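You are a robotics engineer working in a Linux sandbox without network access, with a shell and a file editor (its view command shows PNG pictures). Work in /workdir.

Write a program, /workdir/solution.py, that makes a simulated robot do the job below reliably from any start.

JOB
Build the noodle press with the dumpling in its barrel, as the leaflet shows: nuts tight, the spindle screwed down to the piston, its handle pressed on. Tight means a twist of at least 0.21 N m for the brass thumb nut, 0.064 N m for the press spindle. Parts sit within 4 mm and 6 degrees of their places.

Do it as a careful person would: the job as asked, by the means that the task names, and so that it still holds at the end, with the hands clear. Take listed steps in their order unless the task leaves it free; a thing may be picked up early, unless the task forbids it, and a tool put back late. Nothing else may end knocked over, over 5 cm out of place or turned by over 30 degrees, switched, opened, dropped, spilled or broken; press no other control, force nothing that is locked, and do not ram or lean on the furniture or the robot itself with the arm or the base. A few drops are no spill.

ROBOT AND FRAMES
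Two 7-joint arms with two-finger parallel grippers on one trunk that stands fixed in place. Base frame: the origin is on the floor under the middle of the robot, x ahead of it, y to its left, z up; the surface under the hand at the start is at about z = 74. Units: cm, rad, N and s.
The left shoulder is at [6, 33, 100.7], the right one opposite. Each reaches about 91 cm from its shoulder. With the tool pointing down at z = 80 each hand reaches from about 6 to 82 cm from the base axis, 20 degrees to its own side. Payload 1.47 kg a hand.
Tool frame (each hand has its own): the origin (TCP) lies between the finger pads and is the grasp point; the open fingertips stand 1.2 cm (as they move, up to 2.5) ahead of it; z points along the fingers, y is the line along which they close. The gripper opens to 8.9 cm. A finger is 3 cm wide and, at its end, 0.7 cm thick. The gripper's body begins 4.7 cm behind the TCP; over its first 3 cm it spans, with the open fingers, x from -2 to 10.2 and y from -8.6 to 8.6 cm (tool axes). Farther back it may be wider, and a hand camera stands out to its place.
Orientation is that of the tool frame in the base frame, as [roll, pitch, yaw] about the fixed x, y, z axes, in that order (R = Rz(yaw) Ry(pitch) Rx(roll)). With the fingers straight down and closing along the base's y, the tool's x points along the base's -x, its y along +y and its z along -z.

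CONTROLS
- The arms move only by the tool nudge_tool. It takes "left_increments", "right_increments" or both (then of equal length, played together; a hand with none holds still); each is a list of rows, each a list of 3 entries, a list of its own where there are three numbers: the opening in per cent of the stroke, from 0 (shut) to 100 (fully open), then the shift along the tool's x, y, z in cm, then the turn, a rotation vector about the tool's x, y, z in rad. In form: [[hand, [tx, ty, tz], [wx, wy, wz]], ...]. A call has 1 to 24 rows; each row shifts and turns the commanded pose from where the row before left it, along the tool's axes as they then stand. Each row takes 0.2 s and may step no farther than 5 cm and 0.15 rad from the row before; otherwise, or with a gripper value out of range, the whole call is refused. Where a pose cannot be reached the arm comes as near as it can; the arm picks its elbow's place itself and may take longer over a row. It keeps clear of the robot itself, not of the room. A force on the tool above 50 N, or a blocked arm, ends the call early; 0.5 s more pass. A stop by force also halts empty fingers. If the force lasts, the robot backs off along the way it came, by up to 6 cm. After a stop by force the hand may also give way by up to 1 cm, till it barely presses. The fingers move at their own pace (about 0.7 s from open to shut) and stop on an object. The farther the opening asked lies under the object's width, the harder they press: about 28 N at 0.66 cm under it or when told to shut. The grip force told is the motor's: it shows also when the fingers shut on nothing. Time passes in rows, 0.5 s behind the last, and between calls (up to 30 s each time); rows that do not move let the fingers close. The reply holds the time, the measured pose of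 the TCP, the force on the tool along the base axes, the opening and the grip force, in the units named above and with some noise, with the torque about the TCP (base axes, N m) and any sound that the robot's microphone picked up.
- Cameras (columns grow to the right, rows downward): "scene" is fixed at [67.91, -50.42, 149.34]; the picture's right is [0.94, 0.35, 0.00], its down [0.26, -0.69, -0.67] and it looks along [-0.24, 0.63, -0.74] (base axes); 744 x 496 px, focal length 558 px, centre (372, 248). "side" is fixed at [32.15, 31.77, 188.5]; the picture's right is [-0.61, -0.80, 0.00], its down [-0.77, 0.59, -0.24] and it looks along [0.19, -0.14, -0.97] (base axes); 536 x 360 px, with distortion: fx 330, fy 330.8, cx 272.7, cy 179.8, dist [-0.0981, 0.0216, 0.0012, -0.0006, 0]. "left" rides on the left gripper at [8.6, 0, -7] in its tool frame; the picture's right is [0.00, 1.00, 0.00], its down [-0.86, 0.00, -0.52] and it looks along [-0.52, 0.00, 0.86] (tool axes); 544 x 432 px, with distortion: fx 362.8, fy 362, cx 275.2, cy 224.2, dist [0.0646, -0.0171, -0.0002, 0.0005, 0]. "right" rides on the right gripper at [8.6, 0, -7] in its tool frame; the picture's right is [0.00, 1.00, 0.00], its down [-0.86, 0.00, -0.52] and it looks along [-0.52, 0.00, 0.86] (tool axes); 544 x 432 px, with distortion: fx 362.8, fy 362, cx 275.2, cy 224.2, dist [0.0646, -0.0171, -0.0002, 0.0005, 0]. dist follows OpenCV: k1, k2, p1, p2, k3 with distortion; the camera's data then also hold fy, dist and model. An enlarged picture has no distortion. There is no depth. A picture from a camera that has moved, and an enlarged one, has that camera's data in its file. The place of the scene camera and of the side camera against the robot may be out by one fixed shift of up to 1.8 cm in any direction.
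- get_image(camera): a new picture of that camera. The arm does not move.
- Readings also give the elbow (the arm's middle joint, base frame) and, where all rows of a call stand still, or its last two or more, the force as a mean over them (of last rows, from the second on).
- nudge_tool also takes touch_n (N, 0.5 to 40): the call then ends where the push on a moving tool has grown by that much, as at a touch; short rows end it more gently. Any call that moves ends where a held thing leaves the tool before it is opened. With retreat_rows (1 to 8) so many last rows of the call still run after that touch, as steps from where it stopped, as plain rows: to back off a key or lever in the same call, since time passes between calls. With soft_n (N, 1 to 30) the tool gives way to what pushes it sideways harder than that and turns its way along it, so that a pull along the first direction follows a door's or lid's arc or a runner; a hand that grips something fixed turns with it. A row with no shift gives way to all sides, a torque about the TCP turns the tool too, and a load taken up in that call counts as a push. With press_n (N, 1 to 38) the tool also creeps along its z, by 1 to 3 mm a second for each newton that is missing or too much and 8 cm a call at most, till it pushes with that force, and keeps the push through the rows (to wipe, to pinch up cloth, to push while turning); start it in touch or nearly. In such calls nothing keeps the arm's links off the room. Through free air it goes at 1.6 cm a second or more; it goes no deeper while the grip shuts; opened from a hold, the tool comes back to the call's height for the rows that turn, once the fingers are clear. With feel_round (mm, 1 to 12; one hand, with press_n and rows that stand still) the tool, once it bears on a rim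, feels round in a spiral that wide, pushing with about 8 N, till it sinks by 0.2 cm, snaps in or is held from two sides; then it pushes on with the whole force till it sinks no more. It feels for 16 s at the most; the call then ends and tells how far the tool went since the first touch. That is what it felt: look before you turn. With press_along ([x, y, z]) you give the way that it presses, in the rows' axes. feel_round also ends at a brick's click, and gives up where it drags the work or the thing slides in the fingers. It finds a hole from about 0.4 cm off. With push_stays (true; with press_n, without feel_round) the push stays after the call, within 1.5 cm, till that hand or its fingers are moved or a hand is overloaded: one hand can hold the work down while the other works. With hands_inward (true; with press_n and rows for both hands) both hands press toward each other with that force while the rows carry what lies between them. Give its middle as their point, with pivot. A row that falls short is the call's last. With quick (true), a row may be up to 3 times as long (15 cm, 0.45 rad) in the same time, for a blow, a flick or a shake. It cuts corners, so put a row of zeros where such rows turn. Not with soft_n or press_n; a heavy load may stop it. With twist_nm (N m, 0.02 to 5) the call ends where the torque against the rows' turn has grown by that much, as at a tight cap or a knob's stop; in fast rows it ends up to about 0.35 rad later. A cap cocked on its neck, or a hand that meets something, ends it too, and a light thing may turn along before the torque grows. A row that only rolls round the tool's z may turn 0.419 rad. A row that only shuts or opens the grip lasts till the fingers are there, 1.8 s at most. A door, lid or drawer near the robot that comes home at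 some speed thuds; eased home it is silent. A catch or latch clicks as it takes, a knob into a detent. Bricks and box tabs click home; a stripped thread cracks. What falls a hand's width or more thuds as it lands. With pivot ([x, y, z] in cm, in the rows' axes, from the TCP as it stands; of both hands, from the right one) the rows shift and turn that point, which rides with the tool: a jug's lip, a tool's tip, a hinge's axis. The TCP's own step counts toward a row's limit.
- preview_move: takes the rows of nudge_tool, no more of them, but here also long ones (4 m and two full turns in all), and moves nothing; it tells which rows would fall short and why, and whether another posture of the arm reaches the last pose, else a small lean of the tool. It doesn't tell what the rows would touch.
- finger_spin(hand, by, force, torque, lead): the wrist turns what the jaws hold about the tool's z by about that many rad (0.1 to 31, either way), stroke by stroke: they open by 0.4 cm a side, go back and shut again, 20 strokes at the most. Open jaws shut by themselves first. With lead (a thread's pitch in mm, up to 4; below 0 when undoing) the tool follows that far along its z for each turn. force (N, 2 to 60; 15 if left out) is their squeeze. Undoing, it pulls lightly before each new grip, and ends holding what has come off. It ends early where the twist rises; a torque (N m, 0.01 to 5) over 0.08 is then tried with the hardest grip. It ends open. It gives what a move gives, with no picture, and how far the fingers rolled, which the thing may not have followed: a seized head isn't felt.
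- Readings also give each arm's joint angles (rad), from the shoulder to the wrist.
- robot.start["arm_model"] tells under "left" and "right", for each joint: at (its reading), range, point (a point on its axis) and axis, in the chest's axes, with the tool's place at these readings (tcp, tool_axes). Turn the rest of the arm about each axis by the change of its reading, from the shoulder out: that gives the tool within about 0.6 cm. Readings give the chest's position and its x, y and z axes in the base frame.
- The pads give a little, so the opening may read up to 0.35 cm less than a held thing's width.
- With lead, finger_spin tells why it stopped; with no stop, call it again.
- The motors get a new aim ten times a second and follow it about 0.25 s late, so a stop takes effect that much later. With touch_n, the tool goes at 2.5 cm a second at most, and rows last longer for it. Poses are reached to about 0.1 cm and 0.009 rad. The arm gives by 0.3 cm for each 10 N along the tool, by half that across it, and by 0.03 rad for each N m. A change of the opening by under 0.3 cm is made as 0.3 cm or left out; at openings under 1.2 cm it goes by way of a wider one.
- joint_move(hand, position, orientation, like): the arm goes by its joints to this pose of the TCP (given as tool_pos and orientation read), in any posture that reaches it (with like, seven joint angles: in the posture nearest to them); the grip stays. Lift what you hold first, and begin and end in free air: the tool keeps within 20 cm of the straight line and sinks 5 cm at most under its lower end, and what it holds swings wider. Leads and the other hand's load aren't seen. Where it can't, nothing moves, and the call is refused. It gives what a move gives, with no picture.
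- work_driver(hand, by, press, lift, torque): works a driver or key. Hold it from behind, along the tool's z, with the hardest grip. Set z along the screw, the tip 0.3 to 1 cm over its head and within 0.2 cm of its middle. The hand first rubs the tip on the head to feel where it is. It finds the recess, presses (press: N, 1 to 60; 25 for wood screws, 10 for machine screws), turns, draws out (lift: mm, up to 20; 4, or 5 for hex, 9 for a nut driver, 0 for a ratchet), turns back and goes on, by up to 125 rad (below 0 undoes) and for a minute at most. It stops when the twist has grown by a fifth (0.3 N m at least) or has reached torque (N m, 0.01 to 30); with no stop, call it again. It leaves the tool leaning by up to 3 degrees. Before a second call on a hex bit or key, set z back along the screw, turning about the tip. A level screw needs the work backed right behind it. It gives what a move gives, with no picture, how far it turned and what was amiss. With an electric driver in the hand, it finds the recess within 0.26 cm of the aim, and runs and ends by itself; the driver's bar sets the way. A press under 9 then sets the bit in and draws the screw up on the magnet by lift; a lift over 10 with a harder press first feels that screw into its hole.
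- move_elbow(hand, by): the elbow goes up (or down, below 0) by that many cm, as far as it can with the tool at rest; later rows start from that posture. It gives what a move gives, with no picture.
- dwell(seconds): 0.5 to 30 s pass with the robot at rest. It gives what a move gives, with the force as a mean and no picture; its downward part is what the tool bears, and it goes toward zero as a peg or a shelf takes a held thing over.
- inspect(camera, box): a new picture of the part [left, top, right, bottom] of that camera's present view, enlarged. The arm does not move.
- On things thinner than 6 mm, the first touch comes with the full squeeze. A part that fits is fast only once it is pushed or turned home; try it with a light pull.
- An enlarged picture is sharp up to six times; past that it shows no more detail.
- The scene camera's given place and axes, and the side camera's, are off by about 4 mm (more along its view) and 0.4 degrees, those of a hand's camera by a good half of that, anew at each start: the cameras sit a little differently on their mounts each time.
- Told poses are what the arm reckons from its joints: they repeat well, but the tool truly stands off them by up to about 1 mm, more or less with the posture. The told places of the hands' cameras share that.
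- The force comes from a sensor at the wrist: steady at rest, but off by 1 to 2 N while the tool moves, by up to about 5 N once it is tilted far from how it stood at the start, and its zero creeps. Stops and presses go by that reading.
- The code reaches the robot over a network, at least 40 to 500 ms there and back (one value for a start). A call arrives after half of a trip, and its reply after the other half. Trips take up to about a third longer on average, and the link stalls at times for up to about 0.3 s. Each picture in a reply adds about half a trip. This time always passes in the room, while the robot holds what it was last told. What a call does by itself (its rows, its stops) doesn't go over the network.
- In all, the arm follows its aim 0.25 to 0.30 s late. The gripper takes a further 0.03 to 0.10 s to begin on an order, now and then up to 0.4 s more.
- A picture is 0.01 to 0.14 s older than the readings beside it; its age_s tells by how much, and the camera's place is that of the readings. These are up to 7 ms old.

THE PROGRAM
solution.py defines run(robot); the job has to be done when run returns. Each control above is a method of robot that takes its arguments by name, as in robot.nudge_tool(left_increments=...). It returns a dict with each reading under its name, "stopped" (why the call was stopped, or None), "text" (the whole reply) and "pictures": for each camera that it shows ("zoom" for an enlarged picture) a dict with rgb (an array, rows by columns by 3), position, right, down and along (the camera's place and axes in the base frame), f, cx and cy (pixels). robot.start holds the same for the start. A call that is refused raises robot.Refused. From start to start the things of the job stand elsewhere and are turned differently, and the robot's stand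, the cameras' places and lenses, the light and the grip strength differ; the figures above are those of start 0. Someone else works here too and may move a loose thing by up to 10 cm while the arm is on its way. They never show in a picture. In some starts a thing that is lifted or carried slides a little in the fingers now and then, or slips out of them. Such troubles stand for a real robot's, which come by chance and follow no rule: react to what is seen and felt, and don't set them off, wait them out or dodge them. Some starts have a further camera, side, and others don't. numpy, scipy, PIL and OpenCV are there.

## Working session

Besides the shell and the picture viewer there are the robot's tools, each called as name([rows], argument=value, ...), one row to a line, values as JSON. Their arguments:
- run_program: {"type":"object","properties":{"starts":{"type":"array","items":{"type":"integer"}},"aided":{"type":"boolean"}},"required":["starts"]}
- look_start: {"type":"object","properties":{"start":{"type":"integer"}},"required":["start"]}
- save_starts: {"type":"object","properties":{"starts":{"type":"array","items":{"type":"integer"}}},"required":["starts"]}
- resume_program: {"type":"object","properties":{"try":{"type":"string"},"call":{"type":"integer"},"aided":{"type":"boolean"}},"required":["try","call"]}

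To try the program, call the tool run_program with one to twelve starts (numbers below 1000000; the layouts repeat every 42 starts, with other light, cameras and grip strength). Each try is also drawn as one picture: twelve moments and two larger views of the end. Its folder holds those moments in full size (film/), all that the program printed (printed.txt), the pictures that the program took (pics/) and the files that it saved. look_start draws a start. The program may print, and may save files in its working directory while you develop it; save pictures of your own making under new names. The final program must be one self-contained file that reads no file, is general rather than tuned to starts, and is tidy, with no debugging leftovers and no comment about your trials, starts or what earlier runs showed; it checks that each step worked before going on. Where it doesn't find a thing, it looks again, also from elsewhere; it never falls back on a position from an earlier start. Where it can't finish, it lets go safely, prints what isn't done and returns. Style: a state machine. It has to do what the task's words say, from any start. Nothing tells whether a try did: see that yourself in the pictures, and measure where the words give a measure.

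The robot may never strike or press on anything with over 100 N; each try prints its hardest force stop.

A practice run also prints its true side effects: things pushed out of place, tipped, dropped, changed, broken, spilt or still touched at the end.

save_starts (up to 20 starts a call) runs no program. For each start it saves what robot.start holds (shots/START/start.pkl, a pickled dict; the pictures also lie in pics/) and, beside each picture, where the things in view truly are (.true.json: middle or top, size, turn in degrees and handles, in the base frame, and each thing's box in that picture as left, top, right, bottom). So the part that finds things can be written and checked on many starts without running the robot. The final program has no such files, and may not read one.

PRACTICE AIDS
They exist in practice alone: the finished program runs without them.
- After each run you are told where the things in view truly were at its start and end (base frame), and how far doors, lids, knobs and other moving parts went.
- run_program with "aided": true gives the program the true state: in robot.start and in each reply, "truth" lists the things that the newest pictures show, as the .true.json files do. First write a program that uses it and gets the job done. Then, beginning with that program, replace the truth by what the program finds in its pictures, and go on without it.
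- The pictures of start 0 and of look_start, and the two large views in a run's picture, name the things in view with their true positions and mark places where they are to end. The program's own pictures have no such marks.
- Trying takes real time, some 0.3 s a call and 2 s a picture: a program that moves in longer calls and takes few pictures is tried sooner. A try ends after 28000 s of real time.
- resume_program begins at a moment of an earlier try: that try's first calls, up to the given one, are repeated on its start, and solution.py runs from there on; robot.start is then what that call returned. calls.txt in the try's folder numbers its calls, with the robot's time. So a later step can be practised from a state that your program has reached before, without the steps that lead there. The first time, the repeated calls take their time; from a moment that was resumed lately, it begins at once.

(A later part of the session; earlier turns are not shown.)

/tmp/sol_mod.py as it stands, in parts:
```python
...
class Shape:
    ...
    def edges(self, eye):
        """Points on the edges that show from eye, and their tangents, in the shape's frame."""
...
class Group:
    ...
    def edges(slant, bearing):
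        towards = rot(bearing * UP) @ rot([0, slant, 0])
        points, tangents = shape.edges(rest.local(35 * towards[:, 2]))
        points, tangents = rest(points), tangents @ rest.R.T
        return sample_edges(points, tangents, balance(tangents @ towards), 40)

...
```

```bash
cd /workdir; cat > tools/ex45.py <<'EOF'
import json,glob,sys,numpy as np
from collections import defaultdict
st=defaultdict(lambda:[0,0,0,0])
for f in sorted(glob.glob(f'/workdir/runs/{sys.argv[1]}_*/exp.txt')):
    R=[json.loads(l) for l in open(f)]
    for r in R:
        S=[s for s in r['S'] if s]
        if len(S)<2: continue
        a=S[0]; path=sum(np.hypot(*(np.array(x[1][:2])-y[1][:2])) for x,y in zip(S,S[1:])); d=np.hypot(*(np.array(S[-1][1][:2])-a[1][:2]))
        v=r['v']; st[v][0]+=1; st[v][1]+=d>0.12; st[v][2]+=d>0.5; st[v][3]+=len(S)>4
        if d>0.25: print(f.split('/')[-2],r['k'],'v',v,'lean',r.get('lean'),f'd {d:.1f} n {len(S)}','f',r.get('f'),'t',r.get('t'),'legs',[[round((x[3]-a[1][3]+15)%30-15),x[4]] for x in a[3:]],'->',[[round((x[3]-S[-1][1][3]+15)%30-15),x[4]] for x in S[-1][3:]])
print(dict(st))
EOF
python3 tools/ex45.py 045 | cut -c1-200; head -c 900 runs/045_start10/exp.txt; echo; grep -E "^STOP" runs/045_start10/solution.py runs/034_start10/solution.py; sed -n '/^def experiment/,$p' runs/034_start10/solution.py | grep -E "v ==|v in|v = " 
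```

```text
045_start10 17 v 1 lean 0 d 0.5 n 3 f [-0.2, -0.1, 0.2] t [0.05, 0.0, 0.01] legs [[0, 0]] -> [[0, 0]]
045_start10 63 v 3 lean 0 d 0.5 n 3 f [-2.4, 0.7, 9.1] t [0.05, 0.27, 0.02] legs [[1, 0]] -> [[0, 0]]
045_start10 79 v 3 lean 0 d 0.7 n 3 f [-2.0, 1.4, 9.2] t [0.07, 0.26, 0.0] legs [[0, 0]] -> [[0, 0]]
045_start17 9 v 1 lean 15 d 1.6 n 3 f [-0.1, 0.8, -0.4] t [0.14, 0.12, 0.01] legs [[0, 0]] -> [[-1, 0]]
045_start17 27 v 3 lean 15 d 0.9 n 3 f [-0.5, 0.0, 5.6] t [-0.13, 0.04, -0.03] legs [[1, 0]] -> [[0, 0]]
045_start17 30 v 2 lean 15 d 1.5 n 3 f [-0.4, -0.4, 1.8] t [-0.14, 0.08, -0.06] legs [[2, 0]] -> [[0, 0]]
045_start17 48 v 0 lean 15 d 1.3 n 3 f [0.6, 0.4, 3.3] t [0.02, -0.1, -0.01] legs [[0, 0]] -> [[0, 7]]
045_start18 38 v 2 lean 15 d 0.5 n 3 f [1.0, 0.8, 2.9] t [0.04, -0.08, -0.04] legs [[2, 0]] -> [[0, 0]]
045_start18 69 v 1 lean 15 d 0.7 n 3 f [0.3, 0.1, 0.4] t [-0.02, 0.01, 0.0] legs [[1, 0]] -> [[0, 0]]
045_start18 70 v 2 lean 15 d 1.4 n 3 f [1.3, 0.6, 0.4] t [0.09, -0.05, -0.05] legs [[2, 0]] -> [[0, 0]]
045_start18 78 v 2 lean 15 d 1.4 n 3 f [0.1, 0.5, 2.6] t [-0.06, 0.0, -0.01] legs [[2, 0]] -> [[0, 0]]
045_start20 60 v 0 lean 0 d 2.7 n 4 f [-1.9, 0.0, 3.9] t [-0.19, 0.19, 0.07] legs [[0, 2]] -> [[0, 0]]
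045_start20 63 v 3 lean 0 d 0.3 n 3 f [-1.5, 0.9, 7.8] t [-0.12, 0.17, -0.01] legs [[2, 1]] -> [[0, 0]]
045_start20 67 v 3 lean 0 d 0.9 n 3 f [-2.2, 0.8, 9.6] t [-0.08, 0.2, -0.05] legs [[2, 0]] -> [[1, 0]]
045_start20 95 v 3 lean 0 d 1.5 n 3 f [-2.0, 1.1, 8.3] t [-0.1, 0.23, -0.05] legs [[2, 1]] -> [[0, 0]]
045_start23 70 v 2 lean 15 d 1.1 n 3 f [0.9, 1.7, 0.6] t [-0.05, 0.01, -0.02] legs [[2, 0]] -> [[0, 0]]
045_start23 71 v 3 lean 15 d 1.3 n 3 f [-1.9, 0.6, 6.2] t [-0.25, 0.25, -0.02] legs [[0, 1]] -> [[1, 12]]
045_start26 4 v 0 lean 0 d 1.0 n 4 f [-0.5, 1.3, 3.0] t [-0.02, 0.01, 0.02] legs [[0, 0]] -> [[1, 0]]
045_start26 16 v 0 lean 0 d 0.8 n 3 f [0.0, 0.4, 3.6] t [-0.09, -0.1, 0.03] legs [[0, 1]] -> [[0, 0]]
045_start26 29 v 1 lean 0 d 0.3 n 3 f [0.8, -1.0, -0.2] t [-0.27, -0.23, 0.03] legs [[0, 0]] -> [[-1, 4]]
045_start27 6 v 2 lean 30 d 0.4 n 3 f [0.2, -1.0, 0.2] t [-0.09, -0.05, -0.05] legs [[2, 0]] -> [[0, 0]]
045_start27 50 v 2 lean 30 d 0.3 n 3 f [-0.5, -1.6, 2.8] t [-0.15, -0.04, -0.06] legs [[1, 1]] -> [[0, 0]]
045_start27 58 v 2 lean 30 d 0.6 n 3 f [-1.3, -0.3, 2.3] t [-0.1, -0.06, 0.02] legs [[2, 0]] -> [[0, 0]]
045_start33 6 v 2 lean 0 d 0.7 n 3 f [0.4, -0.4, 1.6] t [0.05, 0.08, -0.04] legs [[1, 1]] -> [[0, 0]]
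045_start33 25 v 1 lean 0 d 0.4 n 3 f [0.4, -0.7, -2.1] t [0.1, 0.06, -0.02] legs [[0, 0]] -> [[0, 0]]
045_start33 59 v 3 lean 0 d 0.6 n 3 f [-0.3, -1.7, 6.8] t [0.03, 0.06, -0.01] legs [[0, 1]] -> [[0, 0]]
045_start33 70 v 2 lean 0 d 0.5 n 3 f [-0.4, -1.2, -0.6] t [0.13, -0.05, -0.04] legs [[2, 0]] -> [[0, 0]]
045_start33 77 v 1 lean 0 d 0.4 n 3 f [-0.2, -0.7, -1.0] t [0.13, -0.03, -0.02] legs [[-1, 1]] -> [[0, 11]]
045_start7 59 v 3 lean 0 d 0.5 n 3 f [-0.5, -0.2, 8.0] t [-0.06, 0.1, 0.02] legs [[0, 1]] -> [[0, 0]]
{0: [177, np.int64(4), np.int64(4), 0], 1: [173, np.int64(6), np.int64(3), 0], 2: [171, np.int64(12), np.int64(7), 0], 3: [170, np.int64(10), np.int64(8), 0]}
{"k": 0, "v": 0, "lean": 0, "f0": [-0.1, 0.2, 0.4], "t0": [0.01, 0.06, 0.0], "T0": [143.2, [50.3, 25.1, 75.6, -93.0, 0], [50.3, 25.2, 76.2, -79.0, 0], [57.5, 24.7, 85.5, -3.0, 0]], "f": [-0.1, 0.3, 2.7], "t": [0.04, 0.07, 0.01], "S": [[145.1, [50.3, 25.1, 75.6, -93.0, 0], [50.3, 25.2, 76.2, -79.0, 0], [57.5, 24.7, 85.5, -3.0, 0]], [148.2, [50.3, 25.1, 75.6, -93.0, 0], [50.3, 25.2, 76.2, -79.0, 0], [57.5, 24.7, 85.4, -3.0, 0]]]}
{"k": 1, "v": 1, "lean": 0, "d": [0.03, -0.03, 0.0], "r": [0.0, -0.1, -0.3], "stop": true, "dz": 0.0, "f0": [-0.1, 0.5, 0.3], "t0": [0.08, 0.05, 0.0], "T0": [154.6, [50.3, 25.1, 75.6, -93.0, 0], [50.3, 25.2, 76.2, -79.0, 0], [57.5, 24.6, 85.5, -4.0, 0]], "f": [-0.3, 1.0, 0.2], "t": [0.2, 0.06, 0.0], "S": [[156.2, [50.3, 25.1, 75.6, -93.0, 0], [50.3, 25.2, 76.2, -79.0, 0], [57.5, 24.6, 85.4, -4.0, 0]], [158.4, [50.3, 25.1, 75.6, -93.0, 0], [50.3, 25.2, 76.2, -79.0,
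runs/045_start10/solution.py:STOP=('RELEASE', 17)
runs/034_start10/solution.py:STOP=('RELEASE', 17)
        v = k % 4; rec = dict(k=k, v=v, lean=job.plan.take.lean)
            if v in (0, 3):
                arm.follow(way + [goal + 0.3 * UP]); rec['stop'] = arm.creep(-(1.7 if v == 3 else 1.0) * UP, 14 if v == 3 else 4, 0.1)
                h = 0.1 if v == 1 else 0.4
```

```bash
cd /workdir; python3 tools/ex45.py 034 | tail -1; python3 tools/ex45.py 033 | tail -1; sed -n '/^def experiment/,$p' runs/033_start10/solution.py | grep -E "v ==|v in|v = "; cat runs/044_start27/exp.txt | cut -c1-200 | head -26
```

```text
{0: [210, np.int64(9), np.int64(5), 1], 1: [202, np.int64(11), np.int64(5), 2], 2: [202, np.int64(16), np.int64(10), 0], 3: [200, np.int64(11), np.int64(5), 0]}
{0: [121, np.int64(11), np.int64(5), 5], 1: [121, np.int64(2), np.int64(1), 0], 2: [111, np.int64(10), np.int64(6), 3], 3: [110, np.int64(4), np.int64(1), 110]}
        v = k % 4; rec = dict(k=k, v=v, lean=job.plan.take.lean)
            arm.creep(-1.2 * UP, 4 if v == 1 else 14, 0.1)
            if v == 2: arm.follow([arm.pose + 0.2 * UP])
        if v == 3:
start yaw 0.0 tip [0. 0. 0.] f [0.5, -0.4, 0.9] t [0.01, -0.09, 0.04] [[61.2, 15.0, 75.6, -90.0, 0], [68.4, 15.0, 85.5, -90.0, 0]]
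0 -0.2 yaw 0.0 tip [-0.01  0.    0.  ] f [0.4, 0.1, 3.8] t [0.01, -0.06, 0.03] [[61.2, 15.0, 75.6, -90.0, 0], [68.4, 15.0, 85.5, -90.0, 0]]
0.02 -0.2 yaw 0.023 tip [ 0.06  0.01 -0.01] f [-0.1, -0.1, 5.3] t [0.06, 0.03, 0.04] [[61.2, 15.0, 75.6, -90.0, 0], [68.4, 15.0, 85.5, -89.0, 0]]
0.04 -0.2 yaw 0.034 tip [ 0.05 -0.02 -0.01] f [-0.4, 0.1, 7.4] t [0.11, -0.04, 0.02] [[61.2, 15.0, 75.6, -90.0, 0], [68.4, 15.0, 85.5, -88.0, 0]]
0.06 -0.2 yaw 0.062 tip [ 0.06 -0.   -0.  ] f [-0.5, 1.1, 9.7] t [0.02, -0.02, -0.04] [[61.2, 15.0, 75.6, -90.0, 0], [68.4, 15.0, 85.5, -88.0, 0]]
0.08 -0.2 yaw 0.077 tip [ 0.11 -0.07 -0.01] f [-1.4, 1.3, 11.8] t [0.02, 0.0, -0.02] [[61.2, 15.0, 75.6, -90.0, 0], [68.4, 15.0, 85.5, -88.0, 0]]
0.1 -0.2 yaw 0.107 tip [ 0.17 -0.03 -0.02] f [-0.8, 0.6, 13.9] t [-0.09, 0.0, 0.01] [[61.2, 15.0, 75.6, -90.0, 0], [68.4, 15.0, 85.5, -88.0, 0]]
0.12 -0.2 yaw 0.117 tip [ 0.14 -0.03 -0.02] f [-0.9, 0.6, 16.1] t [-0.06, 0.01, 0.01] [[61.2, 15.0, 75.6, -90.0, 0], [68.4, 15.0, 85.5, -88.0, 0]]
0.1 -0.2 yaw 0.104 tip [ 0.1  -0.   -0.02] f [-0.8, 0.3, 18.3] t [-0.1, -0.08, 0.04] [[61.2, 15.0, 75.6, -90.0, 0], [68.4, 15.0, 85.5, -89.0, 0]]
0.08 -0.2 yaw 0.085 tip [ 0.09  0.03 -0.02] f [-1.8, 1.0, 20.7] t [0.02, 0.02, 0.08] [[61.2, 15.0, 75.6, -90.0, 0], [68.4, 15.0, 85.5, -89.0, 0]]
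0.06 -0.2 yaw 0.06 tip [ 0.03  0.02 -0.04] f [-0.3, 0.9, 21.9] t [0.0, -0.06, 0.05] [[61.2, 15.0, 75.6, -90.0, 0], [68.4, 15.0, 85.4, -89.0, 0]]
0.04 -0.2 yaw 0.038 tip [ 0.09 -0.03 -0.04] f [-1.4, 1.0, 24.1] t [0.03, -0.05, 0.05] [[61.2, 15.0, 75.6, -90.0, 0], [68.4, 15.0, 85.4, -89.0, 0]]
0.02 -0.2 yaw 0.02 tip [ 0.1   0.04 -0.05] f [-0.7, 1.2, 24.8] t [-0.07, -0.06, 0.06] [[61.2, 15.0, 75.6, -90.0, 0], [68.4, 15.0, 85.5, -89.0, 0]]
0 -0.2 yaw -0.003 tip [ 0.09 -0.01 -0.09] f [1.8, 0.2, 25.2] t [-0.05, -0.12, 0.04] [[61.2, 15.0, 75.6, -90.0, 0], [68.4, 15.0, 85.5, -89.0, 0]]
-0.02 -0.2 yaw -0.018 tip [ 0.02  0.04 -0.34] f [2.1, 0.6, 24.1] t [-0.04, -0.19, 0.03] [[61.2, 15.0, 75.6, -90.0, 0], [68.4, 15.0, 85.5, -89.0, 0]]
-0.04 -0.2 yaw -0.04 tip [-0.    0.04 -0.36] f [1.7, 1.0, 22.6] t [0.09, -0.17, 0.06] [[61.2, 15.0, 75.6, -90.0, 0], [68.4, 15.0, 85.5, -90.0, 0]]
-0.06 -0.2 yaw -0.059 tip [-0.03  0.03 -0.37] f [2.0, 0.7, 21.1] t [0.15, -0.23, 0.07] [[61.2, 15.0, 75.6, -90.0, 0], [68.4, 15.0, 85.5, -90.0, 0]]
-0.08 -0.2 yaw -0.083 tip [-0.02  0.01 -0.37] f [2.6, 0.7, 18.4] t [0.09, -0.27, 0.06] [[61.2, 15.0, 75.6, -90.0, 0], [68.3, 15.0, 85.5, -91.0, 1]]
-0.1 -0.2 yaw -0.096 tip [-0.07  0.03 -0.38] f [2.5, 1.2, 16.3] t [0.14, -0.33, 0.07] [[61.2, 15.0, 75.6, -90.0, 0], [68.3, 15.0, 85.5, -91.0, 0]]
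-0.12 -0.2 yaw -0.117 tip [-0.07  0.06 -0.38] f [2.4, 1.0, 13.9] t [0.13, -0.32, 0.08] [[61.2, 15.0, 75.6, -90.0, 0], [68.3, 15.0, 85.5, -91.0, 0]]
-0.09 -0.2 yaw -0.096 tip [-0.08  0.06 -0.38] f [2.6, 1.6, 13.1] t [0.21, -0.34, 0.03] [[61.2, 15.0, 75.6, -90.0, 0], [68.3, 15.0, 85.5, -90.0, 0]]
-0.06 -0.2 yaw -0.059 tip [-0.05  0.02 -0.39] f [3.9, 1.2, 10.2] t [0.16, -0.37, -0.06] [[61.2, 15.0, 75.6, -90.0, 0], [68.3, 15.0, 85.5, -88.0, 0]]
-0.03 -0.2 yaw -0.028 tip [-0.02  0.02 -0.39] f [2.6, 1.6, 8.8] t [0.2, -0.25, -0.02] [[61.2, 15.0, 75.6, -90.0, 0], [68.3, 15.0, 85.5, -88.0, 0]]
0 -0.2 yaw -0.01 tip [-0.05 -0.01 -0.39] f [3.6, 1.4, 5.5] t [0.17, -0.44, -0.02] [[61.2, 15.0, 75.6, -90.0, 0], [68.3, 15.0, 85.5, -88.0, 0]]
x 0.1 yaw 0.0 tip [-0.09 -0.03 -0.4 ] f [4.7, 0.5, -3.0] t [0.11, -0.63, -0.02] [[61.2, 15.0, 75.6, -90.0, 0], [68.3, 15.0, 85.5, -88.0, 1]]
x 0.2 yaw 0.001 tip [-0.12 -0.02  0.36] f [2.1, 1.1, -2.7] t [0.16, -0.38, 0.01] [[61.2, 15.0, 75.6, -90.0, 0], [68.4, 14.9, 86.2, -89.0, 1]]
```

```bash
cd /workdir; sed -n '/^def experiment/,$p' runs/034_start10/solution.py; head -c 700 runs/034_start10/exp.txt; echo; sed -n '/^def experiment/,$p' runs/033_start10/solution.py | sed -n 12,60p; head -c 1200 runs/033_start10/exp.txt
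```

```text
def experiment(job):
    import json
    arm, step, link = job.arm, job.step, job.link
    rng = np.random.default_rng(int(link.reply['clock'] * 1000))
    out = open('exp.txt', 'w')
    def truth():
        T = link.reply.get('truth', [])
        f = [t for t in T if t['name'].endswith('foot')]
        if not f: return None
        f = f[0]; near = [t for t in T if t['name'].split()[-1] in ('dish', 'leg') and np.hypot(*(np.array(t['centre']) - f['centre'])[:2]) < 10]
        near.sort(key=lambda t: t['name'])
        return [round(link.reply['clock'], 1)] + [[*t['centre'], t['yaw'], t['tilt']] for t in [f] + near]
    def fpose(T): return upright([*T[1][:2], 74], rad(T[1][3]))
    link.call('get_image', camera='scene'); T0 = truth()
    F0, seat0 = fpose(T0), arm.pose
    tip0 = arm.load.pose.p.copy(); arm.load = None
    try:
      for k in range(85):
        v = k % 4; rec = dict(k=k, v=v, lean=job.plan.take.lean)
        if k:
            T = truth()
            if not T or len(T) < 4: link.call('get_image', camera='scene'); T = truth()
            if len(T) < 4 or T[3][4] > 3 or T[1][4] > 0: break
            M = fpose(T) @ F0.inverse(); seat = M @ seat0; tip = M(tip0); near = seat @ Pose(-step.back * UP)
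            arm.follow([*arm.between(arm.pose, near), *arm.between(near, seat, 2.5)])
            arm.follow([seat])
            arm.grip(0)
            if arm.width < 0.5: break
            seat = arm.pose
            d = np.r_[rng.normal(0, 0.05, 2), 0]; r = rng.normal(0, [0.005, 0.005, 0.02]); rec['d'], rec['r'] = d.round(2).tolist(), (r * 57.3).round(1).tolist()
            goal = Pose(tip + d, rot(r)) @ Pose(-tip) @ seat
            way = [seat + 0.9 * UP, goal + 0.9 * UP]
            if v in (0, 3):
                arm.follow(way + [goal + 0.3 * UP]); rec['stop'] = arm.creep(-(1.7 if v == 3 else 1.0) * UP, 14 if v == 3 else 4, 0.1)
            else:
                h = 0.1 if v == 1 else 0.4
                arm.follow(way + [goal + (0.9 + h) / 2 * UP, goal + h * UP])
            rec['dz'] = round(arm.pose.p[2] - seat.p[2], 2)
        rec['f'], rec['t'] = arm.reading('ft_force'), arm.reading('ft_torque')
        S = [truth()]
        arm.asked = 4.5
        arm.follow([arm.pose, *arm.between(arm.pose, arm.pose @ Pose(-step.back * UP), 2.5)]); S.append(truth())
        for _ in range(12):
            if S[-1] and S[-2] and S[-1][1:3] == S[-2][1:3]: break
            link.call('dwell', seconds=0.5); S.append(truth())
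        rec['S'] = S
        print(json.dumps(rec), file=out, flush=True)
    except Trouble as e: print(e)
    print('cycles', k, 'clock', link.reply['clock'])
{"k": 0, "v": 0, "lean": 0, "f": [0.6, 0.0, 0.0], "t": [0.1, 0.01, 0.01], "S": [[137.0, [50.3, 25.1, 75.6, -93.0, 0], [50.3, 25.0, 76.2, -78.0, 0], [57.5, 24.6, 85.5, -3.0, 1]], [139.1, [50.3, 25.1, 75.6, -93.0, 0], [50.3, 25.0, 76.2, -78.0, 0], [57.5, 24.6, 85.4, -3.0, 0]]]}
{"k": 1, "v": 1, "lean": 0, "d": [-0.0, 0.03, 0.0], "r": [-0.0, -0.2, -2.0], "dz": 0.08, "f": [-0.1, 0.9, -1.1], "t": [0.06, 0.01, 0.01], "S": [[144.3, [50.3, 25.1, 75.6, -93.0, 0], [50.3, 25.0, 76.2, -78.0, 0], [57.4, 24.6, 85.5, -5.0, 0]], [146.3, [50.3, 25.1, 75.6, -93.0, 0], [50.3, 25.0, 76.2, -78.0, 0], [57.5, 24.7, 85.4, -4.0, 0]]]}
{"k": 2, "v": 2, "lean": 0, "d": [-0.01, -0.01, 0.0], "r": [-0.2, -0.3, -0.4], "dz
        return [round(link.reply['clock'], 1)] + [[*t['centre'], t['yaw'], t['tilt']] for t in [f] + near]
    def fpose(T): return upright([*T[1][:2], 74], rad(T[1][3]))
    link.call('get_image', camera='scene'); T0 = truth()
    F0, seat0 = fpose(T0), arm.pose
    tip0 = arm.load.pose.p.copy(); arm.load = None
    for k in range(42):
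        v = k % 4; rec = dict(k=k, v=v, lean=job.plan.take.lean)
        if k:
            link.call('get_image', camera='scene'); T = truth()
            if len(T) < 4 or T[3][4] > 3: break
            M = fpose(T) @ F0.inverse(); seat = M @ seat0; tip = M(tip0)
            arm.follow([seat @ Pose(-step.back * UP), *arm.between(seat @ Pose(-step.back * UP), seat, 2.0)])
            arm.grip(0)
            if arm.width < 0.5: break
            d = np.r_[rng.normal(0, 0.04, 2), 0]; r = rng.normal(0, [0.004, 0.004, 0.015]); rec['d'], rec['r'] = d.round(2).tolist(), (r * 57.3).round(1).tolist()
            goal = Pose(tip + d, rot(r)) @ Pose(-tip) @ seat
            arm.follow([seat + 0.9 * UP, goal + 0.9 * UP, goal + 0.4 * UP])
            arm.creep(-1.2 * UP, 4 if v == 1 else 14, 0.1)
            if v == 2: arm.follow([arm.pose + 0.2 * UP])
        rec['f'], rec['t'], rec['dz'] = arm.reading('ft_force'), arm.reading('ft_torque'), round(arm.pose.p[2] - seat0.p[2], 2)
        S = [truth()]
        if v == 3:
            arm.grip(1.25); S.append(truth()); link.call('dwell', seconds=0.5)
        arm.grip(3.0); S.append(truth())
        arm.follow(arm.between(arm.pose, arm.pose @ Pose(-step.back * UP), 1.5)); S.append(truth())
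        for _ in range(12):
            link.call('dwell', seconds=0.5); S.append(truth())
            if S[-1] and S[-2] and S[-1][1:] == S[-2][1:]: break
        rec['S'] = S
        print(json.dumps(rec), file=out, flush=True)
    print('cycles', k, 'clock', link.reply['clock'])
{"k": 0, "v": 0, "lean": 0, "f": [0.5, 0.3, 0.1], "t": [0.02, -0.03, 0.0], "dz": 0.0, "S": [[145.3, [50.3, 25.1, 75.6, -93.0, 0], [50.3, 25.1, 76.2, -78.0, 0], [57.6, 24.6, 85.5, -3.0, 1]], [146.4, [50.3, 25.1, 75.6, -93.0, 0], [50.3, 25.1, 76.2, -78.0, 0], [57.5, 24.6, 85.5, -3.0, 0]], [148.2, [50.3, 25.1, 75.6, -93.0, 0], [50.3, 25.1, 76.2, -78.0, 0], [57.5, 24.6, 85.4, -3.0, 0]], [149.3, [50.3, 25.1, 75.6, -93.0, 0], [50.3, 25.1, 76.2, -78.0, 0], [57.5, 24.6, 85.4, -3.0, 0]]]}
{"k": 1, "v": 1, "lean": 0, "d": [0.02, 0.0, 0.0], "r": [0.6, -0.0, -0.2], "f": [0.0, 0.3, 0.1], "t": [-0.01, -0.01, 0.0], "dz": 0.0, "S": [[156.2, [50.3, 25.1, 75.6, -93.0, 0], [50.3, 25.1, 76.2, -78.0, 0], [57.6, 24.5, 85.5, -3.0, 1]], [157.4, [50.3, 25.1, 75.6, -93.0, 0], [50.3, 25.1, 76.2, -78.0, 0], [57.5, 24.6, 85.5, -3.0, 0]], [159.2, [50.3, 25.1, 75.6, -93.0, 0], [50.3, 25.1, 76.2, -78.0, 0], [57.5, 24.6, 85.4, -3.0, 0]], [160.3, [50.3, 25.1, 75.6, -93.0, 0], [50.3, 25.1, 76.2, -78.0, 0], [57.5, 24.6, 85.4, -3.0, 0]]]}
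{"k": 2, "v": 2, "lean": 0, "d": [-0.02, 0.02, 0.0], "r": [-0.2, 0.1, 0.3], "f": [-0.2, 0.0, 7.3], "t": [0.02, -0.02, -0.02], "dz": 0.0, "S": [[168.7, [50.3, 25.1, 75.6, -93.0, 0], [
```

```bash
cd /workdir; cat > tools/ex46.py <<'EOF'
import json,glob,sys,numpy as np
X=[]
for run in ('033','034','045'):
  for f in sorted(glob.glob(f'/workdir/runs/{run}_*/exp.txt')):
    R=[json.loads(l) for l in open(f)]
    if not R: continue
    tm=np.median([r['t'] for r in R],0); fm=np.median([r['f'] for r in R],0)
    for r in R:
        S=[s for s in r['S'] if s and len(s)>3]
        if len(S)<2: continue
        a=S[0]; d=np.hypot(*(np.array(S[-1][1][:2])-a[1][:2])); rot=abs(S[-1][1][3]-a[1][3])
        ev=d>0.15 or rot>1 or S[-1][3][4]>2
        X.append((int(run),r['v'],ev,r.get('lean'),np.hypot(*(r['t']-tm)[:2]),np.hypot(*(r['f']-fm)[:2]),r['f'][2],a[3][4],(a[3][3]-a[1][3]+15)%30-15,abs((r['t']-tm)[2]),a[3][2],int(f.split('start')[1].split('/')[0]),(S[-1][3][3]-S[-1][1][3]+15)%30-15, (a[3][3]-a[1][3]+45)%360//90, a[1][3]))
X=np.array(X,float); ev=X[:,2]; print(len(X),ev.sum())
def show(name,x,edges):
    print(name.ljust(8),' '.join(f'[{a:g},{b:g}) {int(ev[m].sum())}/{m.sum()}={100*ev[m].mean():.1f}%' for a,b in zip(edges,edges[1:]) if (m:=(x>=a)&(x<b)).any()))
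show('lean',X[:,3],[0,1,16,31,50]); show('|t|',X[:,4],[0,.03,.06,.1,.15,.2,2]); show('|f|',X[:,5],[0,.3,.6,1,1.5,9]); show('fz',X[:,6],[-9,-1,0,1,3,6,50])
show('tilt',X[:,7],[0,1,2,9]); show('yaw',X[:,8],[-9,-2,-1,0,1,2,3,9]); show('tz',X[:,9],[0,.015,.03,.05,1]); show('z',X[:,10],[85,85.45,85.55,85.65,87]); show('yawend',X[:,12],[-9,-2,-1,0,1,2,3,9]); show('quad',X[:,13],[0,1,2,3,4]); show('footyaw',X[:,14],np.arange(-96,-84))
show('start',X[:,11],np.arange(41))
EOF
python3 tools/ex46.py
```

```text
1968 101.0
lean     [0,1) 55/902=6.1% [1,16) 41/975=4.2% [16,31) 5/91=5.5%
|t|      [0,0.03) 14/205=6.8% [0.03,0.06) 21/482=4.4% [0.06,0.1) 28/606=4.6% [0.1,0.15) 16/415=3.9% [0.15,0.2) 13/161=8.1% [0.2,2) 9/99=9.1%
|f|      [0,0.3) 12/348=3.4% [0.3,0.6) 35/664=5.3% [0.6,1) 27/490=5.5% [1,1.5) 15/284=5.3% [1.5,9) 12/182=6.6%
fz       [-9,-1) 20/369=5.4% [-1,0) 12/316=3.8% [0,1) 23/463=5.0% [1,3) 7/219=3.2% [3,6) 7/138=5.1% [6,50) 32/463=6.9%
tilt     [0,1) 41/964=4.3% [1,2) 57/981=5.8% [2,9) 3/23=13.0%
yaw      [-2,-1) 2/89=2.2% [-1,0) 12/422=2.8% [0,1) 42/781=5.4% [1,2) 28/416=6.7% [2,3) 17/246=6.9% [3,9) 0/14=0.0%
tz       [0,0.015) 72/1433=5.0% [0.015,0.03) 15/295=5.1% [0.03,0.05) 9/163=5.5% [0.05,1) 5/77=6.5%
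z        [85,85.45) 1/22=4.5% [85.45,85.55) 81/1695=4.8% [85.55,85.65) 3/45=6.7% [85.65,87) 16/206=7.8%
yawend   [-2,-1) 0/37=0.0% [-1,0) 6/330=1.8% [0,1) 82/1072=7.6% [1,2) 13/388=3.4% [2,3) 0/134=0.0% [3,9) 0/7=0.0%
quad     [0,1) 53/1111=4.8% [1,2) 48/857=5.6%
footyaw  [-96,-95) 3/31=9.7% [-95,-94) 2/17=11.8% [-94,-93) 5/100=5.0% [-93,-92) 6/207=2.9% [-92,-91) 12/270=4.4% [-91,-90) 7/192=3.6% [-90,-89) 27/433=6.2% [-89,-88) 8/109=7.3% [-88,-87) 9/277=3.2% [-87,-86) 8/145=5.5% [-86,-85) 2/35=5.7%
start    [0,1) 2/42=4.8% [1,2) 1/42=2.4% [2,3) 1/4=25.0% [3,4) 1/42=2.4% [5,6) 3/42=7.1% [6,7) 3/39=7.7% [7,8) 10/211=4.7% [8,9) 1/42=2.4% [9,10) 3/42=7.1% [10,11) 11/224=4.9% [11,12) 1/42=2.4% [13,14) 2/42=4.8% [16,17) 1/7=14.3% [17,18) 7/134=5.2% [18,19) 6/182=3.3% [19,20) 1/8=12.5% [20,21) 11/182=6.0% [21,22) 3/85=3.5% [22,23) 2/48=4.2% [23,24) 6/157=3.8% [24,25) 5/71=7.0% [26,27) 11/115=9.6% [27,28) 4/87=4.6% [33,34) 5/78=6.4%
```

```bash
cd /workdir; sed -n '/tip0 = arm.load/,$p' runs/043_start27/solution.py; for s in 27 28 30 34 39; do tail -3 runs/043_start$s/printed.txt | cut -c1-200; tail -1 runs/043_start$s/exp.txt | cut -c1-900; done
```

```text
    tip0 = arm.load.pose.p.copy()
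    busy = np.r_[hand_points(arm.pose, 3), hand_points(arm.pose @ Pose(-step.back * UP), 6)]
    best = plan_steadying(other, scene, busy)
    if best[1] is None: print('no pose'); return
    tool = best[1]; print('steady', other.hand, tool.p, best[2:])
    ob = scene.obstacles
    scene.obstacles = lambda *but: np.r_[ob(*but), busy]
    other.grip(0)
    other.move(*route(other, tool + 3 * UP, scene))
    print('touch', other.creep(-4 * UP, 5, 0.12), other.pose.p - tool.p, truth())
    other.nudge([(STILL, STILL)] * 14, press_n=22, press_along=(-UP @ other.pose.R).tolist(), push_stays=True)
    print('pressed', other.pose.p - tool.p, other.reading('ft_force'), arm.reading('ft_force'), arm.reading('ft_torque'), truth())
    arm.load = None
    try:
      for k in range(70):
        rec = dict(k=k, lean=job.plan.take.lean)
        if k:
            T = truth()
            if not T or len(T) < 7: link.call('get_image', camera='scene'); T = truth()
            if len(T) < 7 or max(t[4] for t in T[3:6]) > 3 or T[1][4] > 0: print('bad', T); break
            M = fpose(T) @ F0.inverse(); seat = M @ seat0; tip = M(tip0); near = seat @ Pose(-step.back * UP)
            arm.follow([*arm.between(arm.pose, near), *arm.between(near, seat, 2.5), seat, seat])
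            arm.grip(0)
            if arm.width < 0.5: break
            seat = arm.pose
            d = np.r_[rng.normal(0, 0.04, 2), 0]; r = rng.normal(0, [0.009, 0.009, 0.02]); rec['d'], rec['r'] = d.round(2).tolist(), (r * 57.3).round(1).tolist()
            goal = Pose(tip + d, rot(r)) @ Pose(-tip) @ seat
            arm.follow([seat + 0.9 * UP, goal + 0.9 * UP, goal + 0.3 * UP]); rec['stop'] = arm.creep(-1.0 * UP, 6, 0.1)
            rec['dz'] = round(arm.pose.p[2] - seat.p[2], 2)
        rec['f'], rec['t'] = arm.reading('ft_force'), arm.reading('ft_torque')
        S = [truth()]
        arm.asked = 6
        rec['cut'] = arm.follow([arm.pose, arm.pose, *arm.between(arm.pose, arm.pose @ Pose(-step.back * UP), 2.5)]); S.append(truth())
        for _ in range(12):
            if S[-1] and S[-2] and S[-1][1:-1] == S[-2][1:-1]: break
            link.call('dwell', seconds=0.5); S.append(truth())
        rec['S'] = S
        print(json.dumps(rec), file=out, flush=True)
    except Trouble as e: print(e)
    print('cycles', k, 'clock', link.reply['clock'])
bad [347.4, [62.1, 12.0, 75.7, -126.0, 1], [62.2, 12.1, 76.4, -116.0, 1], [67.5, 7.7, 85.9, -126.0, 3], [63.2, 19.1, 85.5, -6.0, 2], [55.6, 9.3, 85.7, -66.0, 1], [0.0, -0.1, -0.2]]
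cycles 10 clock 347.4
clock 347.4 calls 181 left to do 15
{"k": 9, "lean": 15, "d": [0.05, 0.03, 0.0], "r": [-1.3, 0.2, 0.7], "stop": true, "dz": 0.03, "f": [0.7, 0.3, -0.9], "t": [-0.01, -0.14, 0.0], "cut": true, "S": [[333.8, [61.6, 14.4, 75.6, -94.0, 0], [61.6, 14.6, 76.2, -76.0, 0], [68.8, 14.0, 85.4, -94.0, 0], [58.4, 20.9, 85.4, 26.0, 0], [57.7, 8.7, 85.5, -34.0, 2], [-8.6, 3.5, 21.8]], [335.3, [61.0, 14.0, 75.6, -97.0, 0], [61.1, 14.1, 76.3, -75.0, 1], [68.2, 13.3, 85.8, -97.0, 2], [58.2, 20.7, 85.5, 22.0, 1], [56.2, 8.2, 85.7, -37.0, 2], [0.9, 5.1, 13.5]], [335.9, [60.8, 13.3, 75.6, -102.0, 0], [60.9, 13.2, 76.3, -86.0, 1], [68.0, 11.6, 85.5, -102.0, 1], [58.7, 20.5, 85.6, 18.0, 2], [56.0, 7.9, 85.5, -43.0, 1], [0.0, 0.6, 0.0]], [337.0, [61.0, 13.2, 75.7, -106.0, 1], [60.8, 13.2, 76.6, -85.0, 3], [68.1, 11.2, 85.7, -106.0, 1], [59.1, 20.2, 85.8, 14.0, 2], [55.9, 8.1, 85.8, -46.0, 1], [-0.2, 0.3, -0.2]], [338.0, [60.7, 13.0, 75.7, -112.0
bad [323.9, [46.2, 14.1, 75.6, -93.0, 0], [46.3, 14.0, 76.2, -106.0, 0], [53.4, 13.7, 85.4, -93.0, 0], [42.9, 20.5, 85.4, -63.0, 0], [26.0, 8.3, 74.9, -119.0, 90], [-0.1, 0.0, 0.5]]
cycles 6 clock 323.9
clock 323.9 calls 150 left to do 15
{"k": 5, "lean": 0, "d": [0.01, -0.04, 0.0], "r": [0.5, 0.3, 0.4], "stop": true, "dz": 0.01, "f": [0.9, 0.6, -0.1], "t": [-0.03, -0.04, 0.01], "cut": true, "S": [[314.3, [46.2, 15.0, 75.6, -90.0, 0], [46.2, 15.1, 76.2, -92.0, 0], [53.4, 15.0, 85.4, -90.0, 0], [42.6, 21.2, 85.4, -60.0, 0], [42.7, 8.7, 85.5, -30.0, 1], [-5.0, 1.3, 22.0]], [315.6, [45.9, 14.0, 75.6, -88.0, 0], [45.9, 14.1, 76.2, -98.0, 0], [52.9, 13.9, 85.6, -88.0, 2], [41.8, 20.0, 85.6, -58.0, 2], [42.4, 7.7, 85.5, -27.0, 0], [0.7, 0.7, 1.6]], [317.4, [45.2, 13.6, 75.9, -92.0, 1], [45.4, 13.6, 76.8, -99.0, 4], [52.2, 13.4, 85.7, -92.0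, 1], [42.1, 20.2, 86.0, -62.0, 3], [28.3, 11.9, 74.9, -120.0, 91], [0.0, 0.1, 0.3]], [318.7, [44.7, 14.1, 75.7, -92.0, 0], [44.9, 14.3, 76.4, -99.0, 1], [51.8, 14.2, 86.1, -92.0, 2], [41.2, 20.4, 85.6, -62.0, 2], [26.0, 8.3, 74.9, -119.0, 90], [-0.2, 0.3, 0.4]], [320.0, [46.2, 13.8, 75.6, -93
bad [289.1, [50.2, 23.3, 75.6, -90.0, 0], [50.3, 23.2, 76.2, -74.0, 0], [57.4, 23.3, 85.4, 0.0, 0], [16.2, 67.9, 0.9, -127.0, 90], [46.6, 16.8, 85.5, -30.0, 2], [-0.9, -1.1, 0.3]]
cycles 4 clock 289.1
clock 289.1 calls 136 left to do 15
{"k": 3, "lean": 0, "d": [0.02, -0.03, 0.0], "r": [-0.4, -0.3, 2.4], "stop": true, "dz": -0.01, "f": [0.6, 0.0, -0.1], "t": [0.05, -0.02, -0.05], "cut": true, "S": [[280.2, [47.4, 25.4, 75.6, -91.0, 0], [47.4, 25.4, 76.2, -72.0, 0], [54.6, 25.3, 85.4, -1.0, 0], [43.9, 31.6, 85.4, -61.0, 0], [43.7, 19.2, 85.5, -29.0, 0], [-7.2, -1.5, 21.4]], [281.3, [47.2, 25.0, 75.8, -96.0, 1], [47.3, 24.8, 76.5, -75.0, 2], [54.4, 24.4, 85.8, -7.0, 1], [44.0, 31.7, 85.5, -66.0, 2], [43.2, 19.5, 85.9, -36.0, 2], [-2.4, -2.8, 5.8]], [283.0, [50.2, 23.3, 75.6, -90.0, 0], [50.3, 23.2, 76.2, -74.0, 0], [57.3, 23.4, 85.5, 0.0, 1], [-4.6, 39.2, 1.0, 56.0, 92], [46.6, 16.8, 85.5, -30.0, 2], [-0.8, -1.1, 0.3]], [284.2, [50.2, 23.3, 75.6, -90.0, 0], [50.3, 23.2, 76.2, -74.0, 0], [57.4, 23.3, 85.5, 0.0, 0], [6.2, 54.7, 0.9, -127.0, 90], [46.6, 16.8, 85.5, -30.0, 2], [-1.0, -1.1, 0.3]], [285.4, [50.2, 23.3, 75.6, -9
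bad [428.4, [63.7, 12.4, 75.6, -119.0, 0], [63.4, 11.0, 76.5, -100.0, 4], [70.0, 8.8, 85.4, -29.0, 0], [63.6, 19.6, 85.4, -89.0, 0], [47.1, 14.5, 74.8, -19.0, 90], [-0.2, 1.3, 4.1]]
cycles 11 clock 428.4
clock 428.4 calls 177 left to do 15
{"k": 10, "lean": 15, "d": [-0.01, 0.05, 0.0], "r": [0.5, 0.2, -0.8], "stop": true, "dz": 0.01, "f": [-0.6, -0.1, -0.2], "t": [0.14, 0.01, -0.01], "cut": true, "S": [[419.2, [66.2, 10.0, 75.6, -90.0, 0], [66.3, 10.0, 76.2, -88.0, 0], [73.4, 10.0, 85.4, 0.0, 0], [62.7, 16.2, 85.4, -60.0, 0], [62.7, 3.8, 85.5, -30.0, 0], [-8.2, 3.7, 21.3]], [420.7, [66.4, 9.7, 75.6, -89.0, 0], [66.3, 9.7, 76.3, -86.0, 0], [73.5, 9.8, 85.5, 1.0, 1], [62.5, 16.1, 85.5, -59.0, 2], [62.7, 3.4, 85.5, -29.0, 0], [0.1, 0.3, 0.3]], [421.9, [67.5, 9.4, 75.8, -83.0, 0], [67.7, 9.5, 76.5, -87.0, 1], [74.6, 10.3, 85.8, 7.0, 0], [63.1, 15.0, 85.6, -53.0, 1], [64.8, 2.4, 85.8, -23.0, 2], [-2.3, 6.8, 9.9]], [423.4, [67.5, 9.5, 75.7, -85.0, 1], [67.7, 9.5, 76.4, -91.0, 1], [74.7, 10.2, 85.7, 5.0, 1], [63.3, 15.6, 85.6, -55.0, 1], [64.7, 3.1, 85.7, -25.0, 1], [-3.5, -0.8, 8.8]], [425.5, [63.7, 12.4, 75.6, -119.0, 0], [63.4
bad [396.9, [59.9, 13.3, 75.6, -104.0, 0], [59.8, 13.1, 76.2, -96.0, 0], [68.3, 11.0, 86.5, -104.0, 9], [63.6, 31.7, 75.6, 166.0, 95], [54.9, 8.1, 85.4, -44.0, 0], [-0.7, -1.5, -1.2]]
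cycles 14 clock 396.9
clock 396.9 calls 203 left to do 15
{"k": 13, "lean": 15, "d": [-0.06, 0.04, 0.0], "r": [1.1, 0.1, 0.8], "stop": true, "dz": 0.02, "f": [-0.3, -0.2, -0.6], "t": [0.01, -0.2, -0.02], "cut": true, "S": [[386.6, [61.2, 15.0, 75.6, -90.0, 0], [61.3, 15.1, 76.2, -78.0, 0], [68.4, 15.0, 85.4, -91.0, 0], [57.7, 21.3, 85.4, 30.0, 0], [57.6, 8.6, 85.5, -31.0, 1], [-8.4, 1.6, 22.5]], [387.7, [61.5, 14.1, 75.7, -86.0, 0], [61.6, 14.2, 76.3, -68.0, 1], [68.9, 14.6, 85.7, -86.0, 1], [57.6, 20.0, 85.5, 34.0, 1], [58.3, 7.7, 85.6, -27.0, 1], [1.7, 2.2, 6.9]], [388.8, [61.7, 13.6, 75.7, -82.0, 1], [61.7, 13.7, 76.5, -56.0, 0], [68.7, 14.7, 85.5, -82.0, 2], [57.3, 19.3, 85.7, 38.0, 0], [59.0, 6.9, 85.7, -22.0, 0], [-5.2, -1.8, 10.9]], [389.9, [60.9, 12.8, 75.9, -89.0, 1], [60.7, 13.0, 76.6, -72.0, 1], [67.6, 13.0, 85.9, -89.0, 3], [56.8, 18.7, 85.7, 31.0, 3], [57.6, 6.5, 85.7, -29.0, 1], [-0.5, -1.8, -1.8]], [391.4, [59.7, 12.7, 75.6, -92.
```

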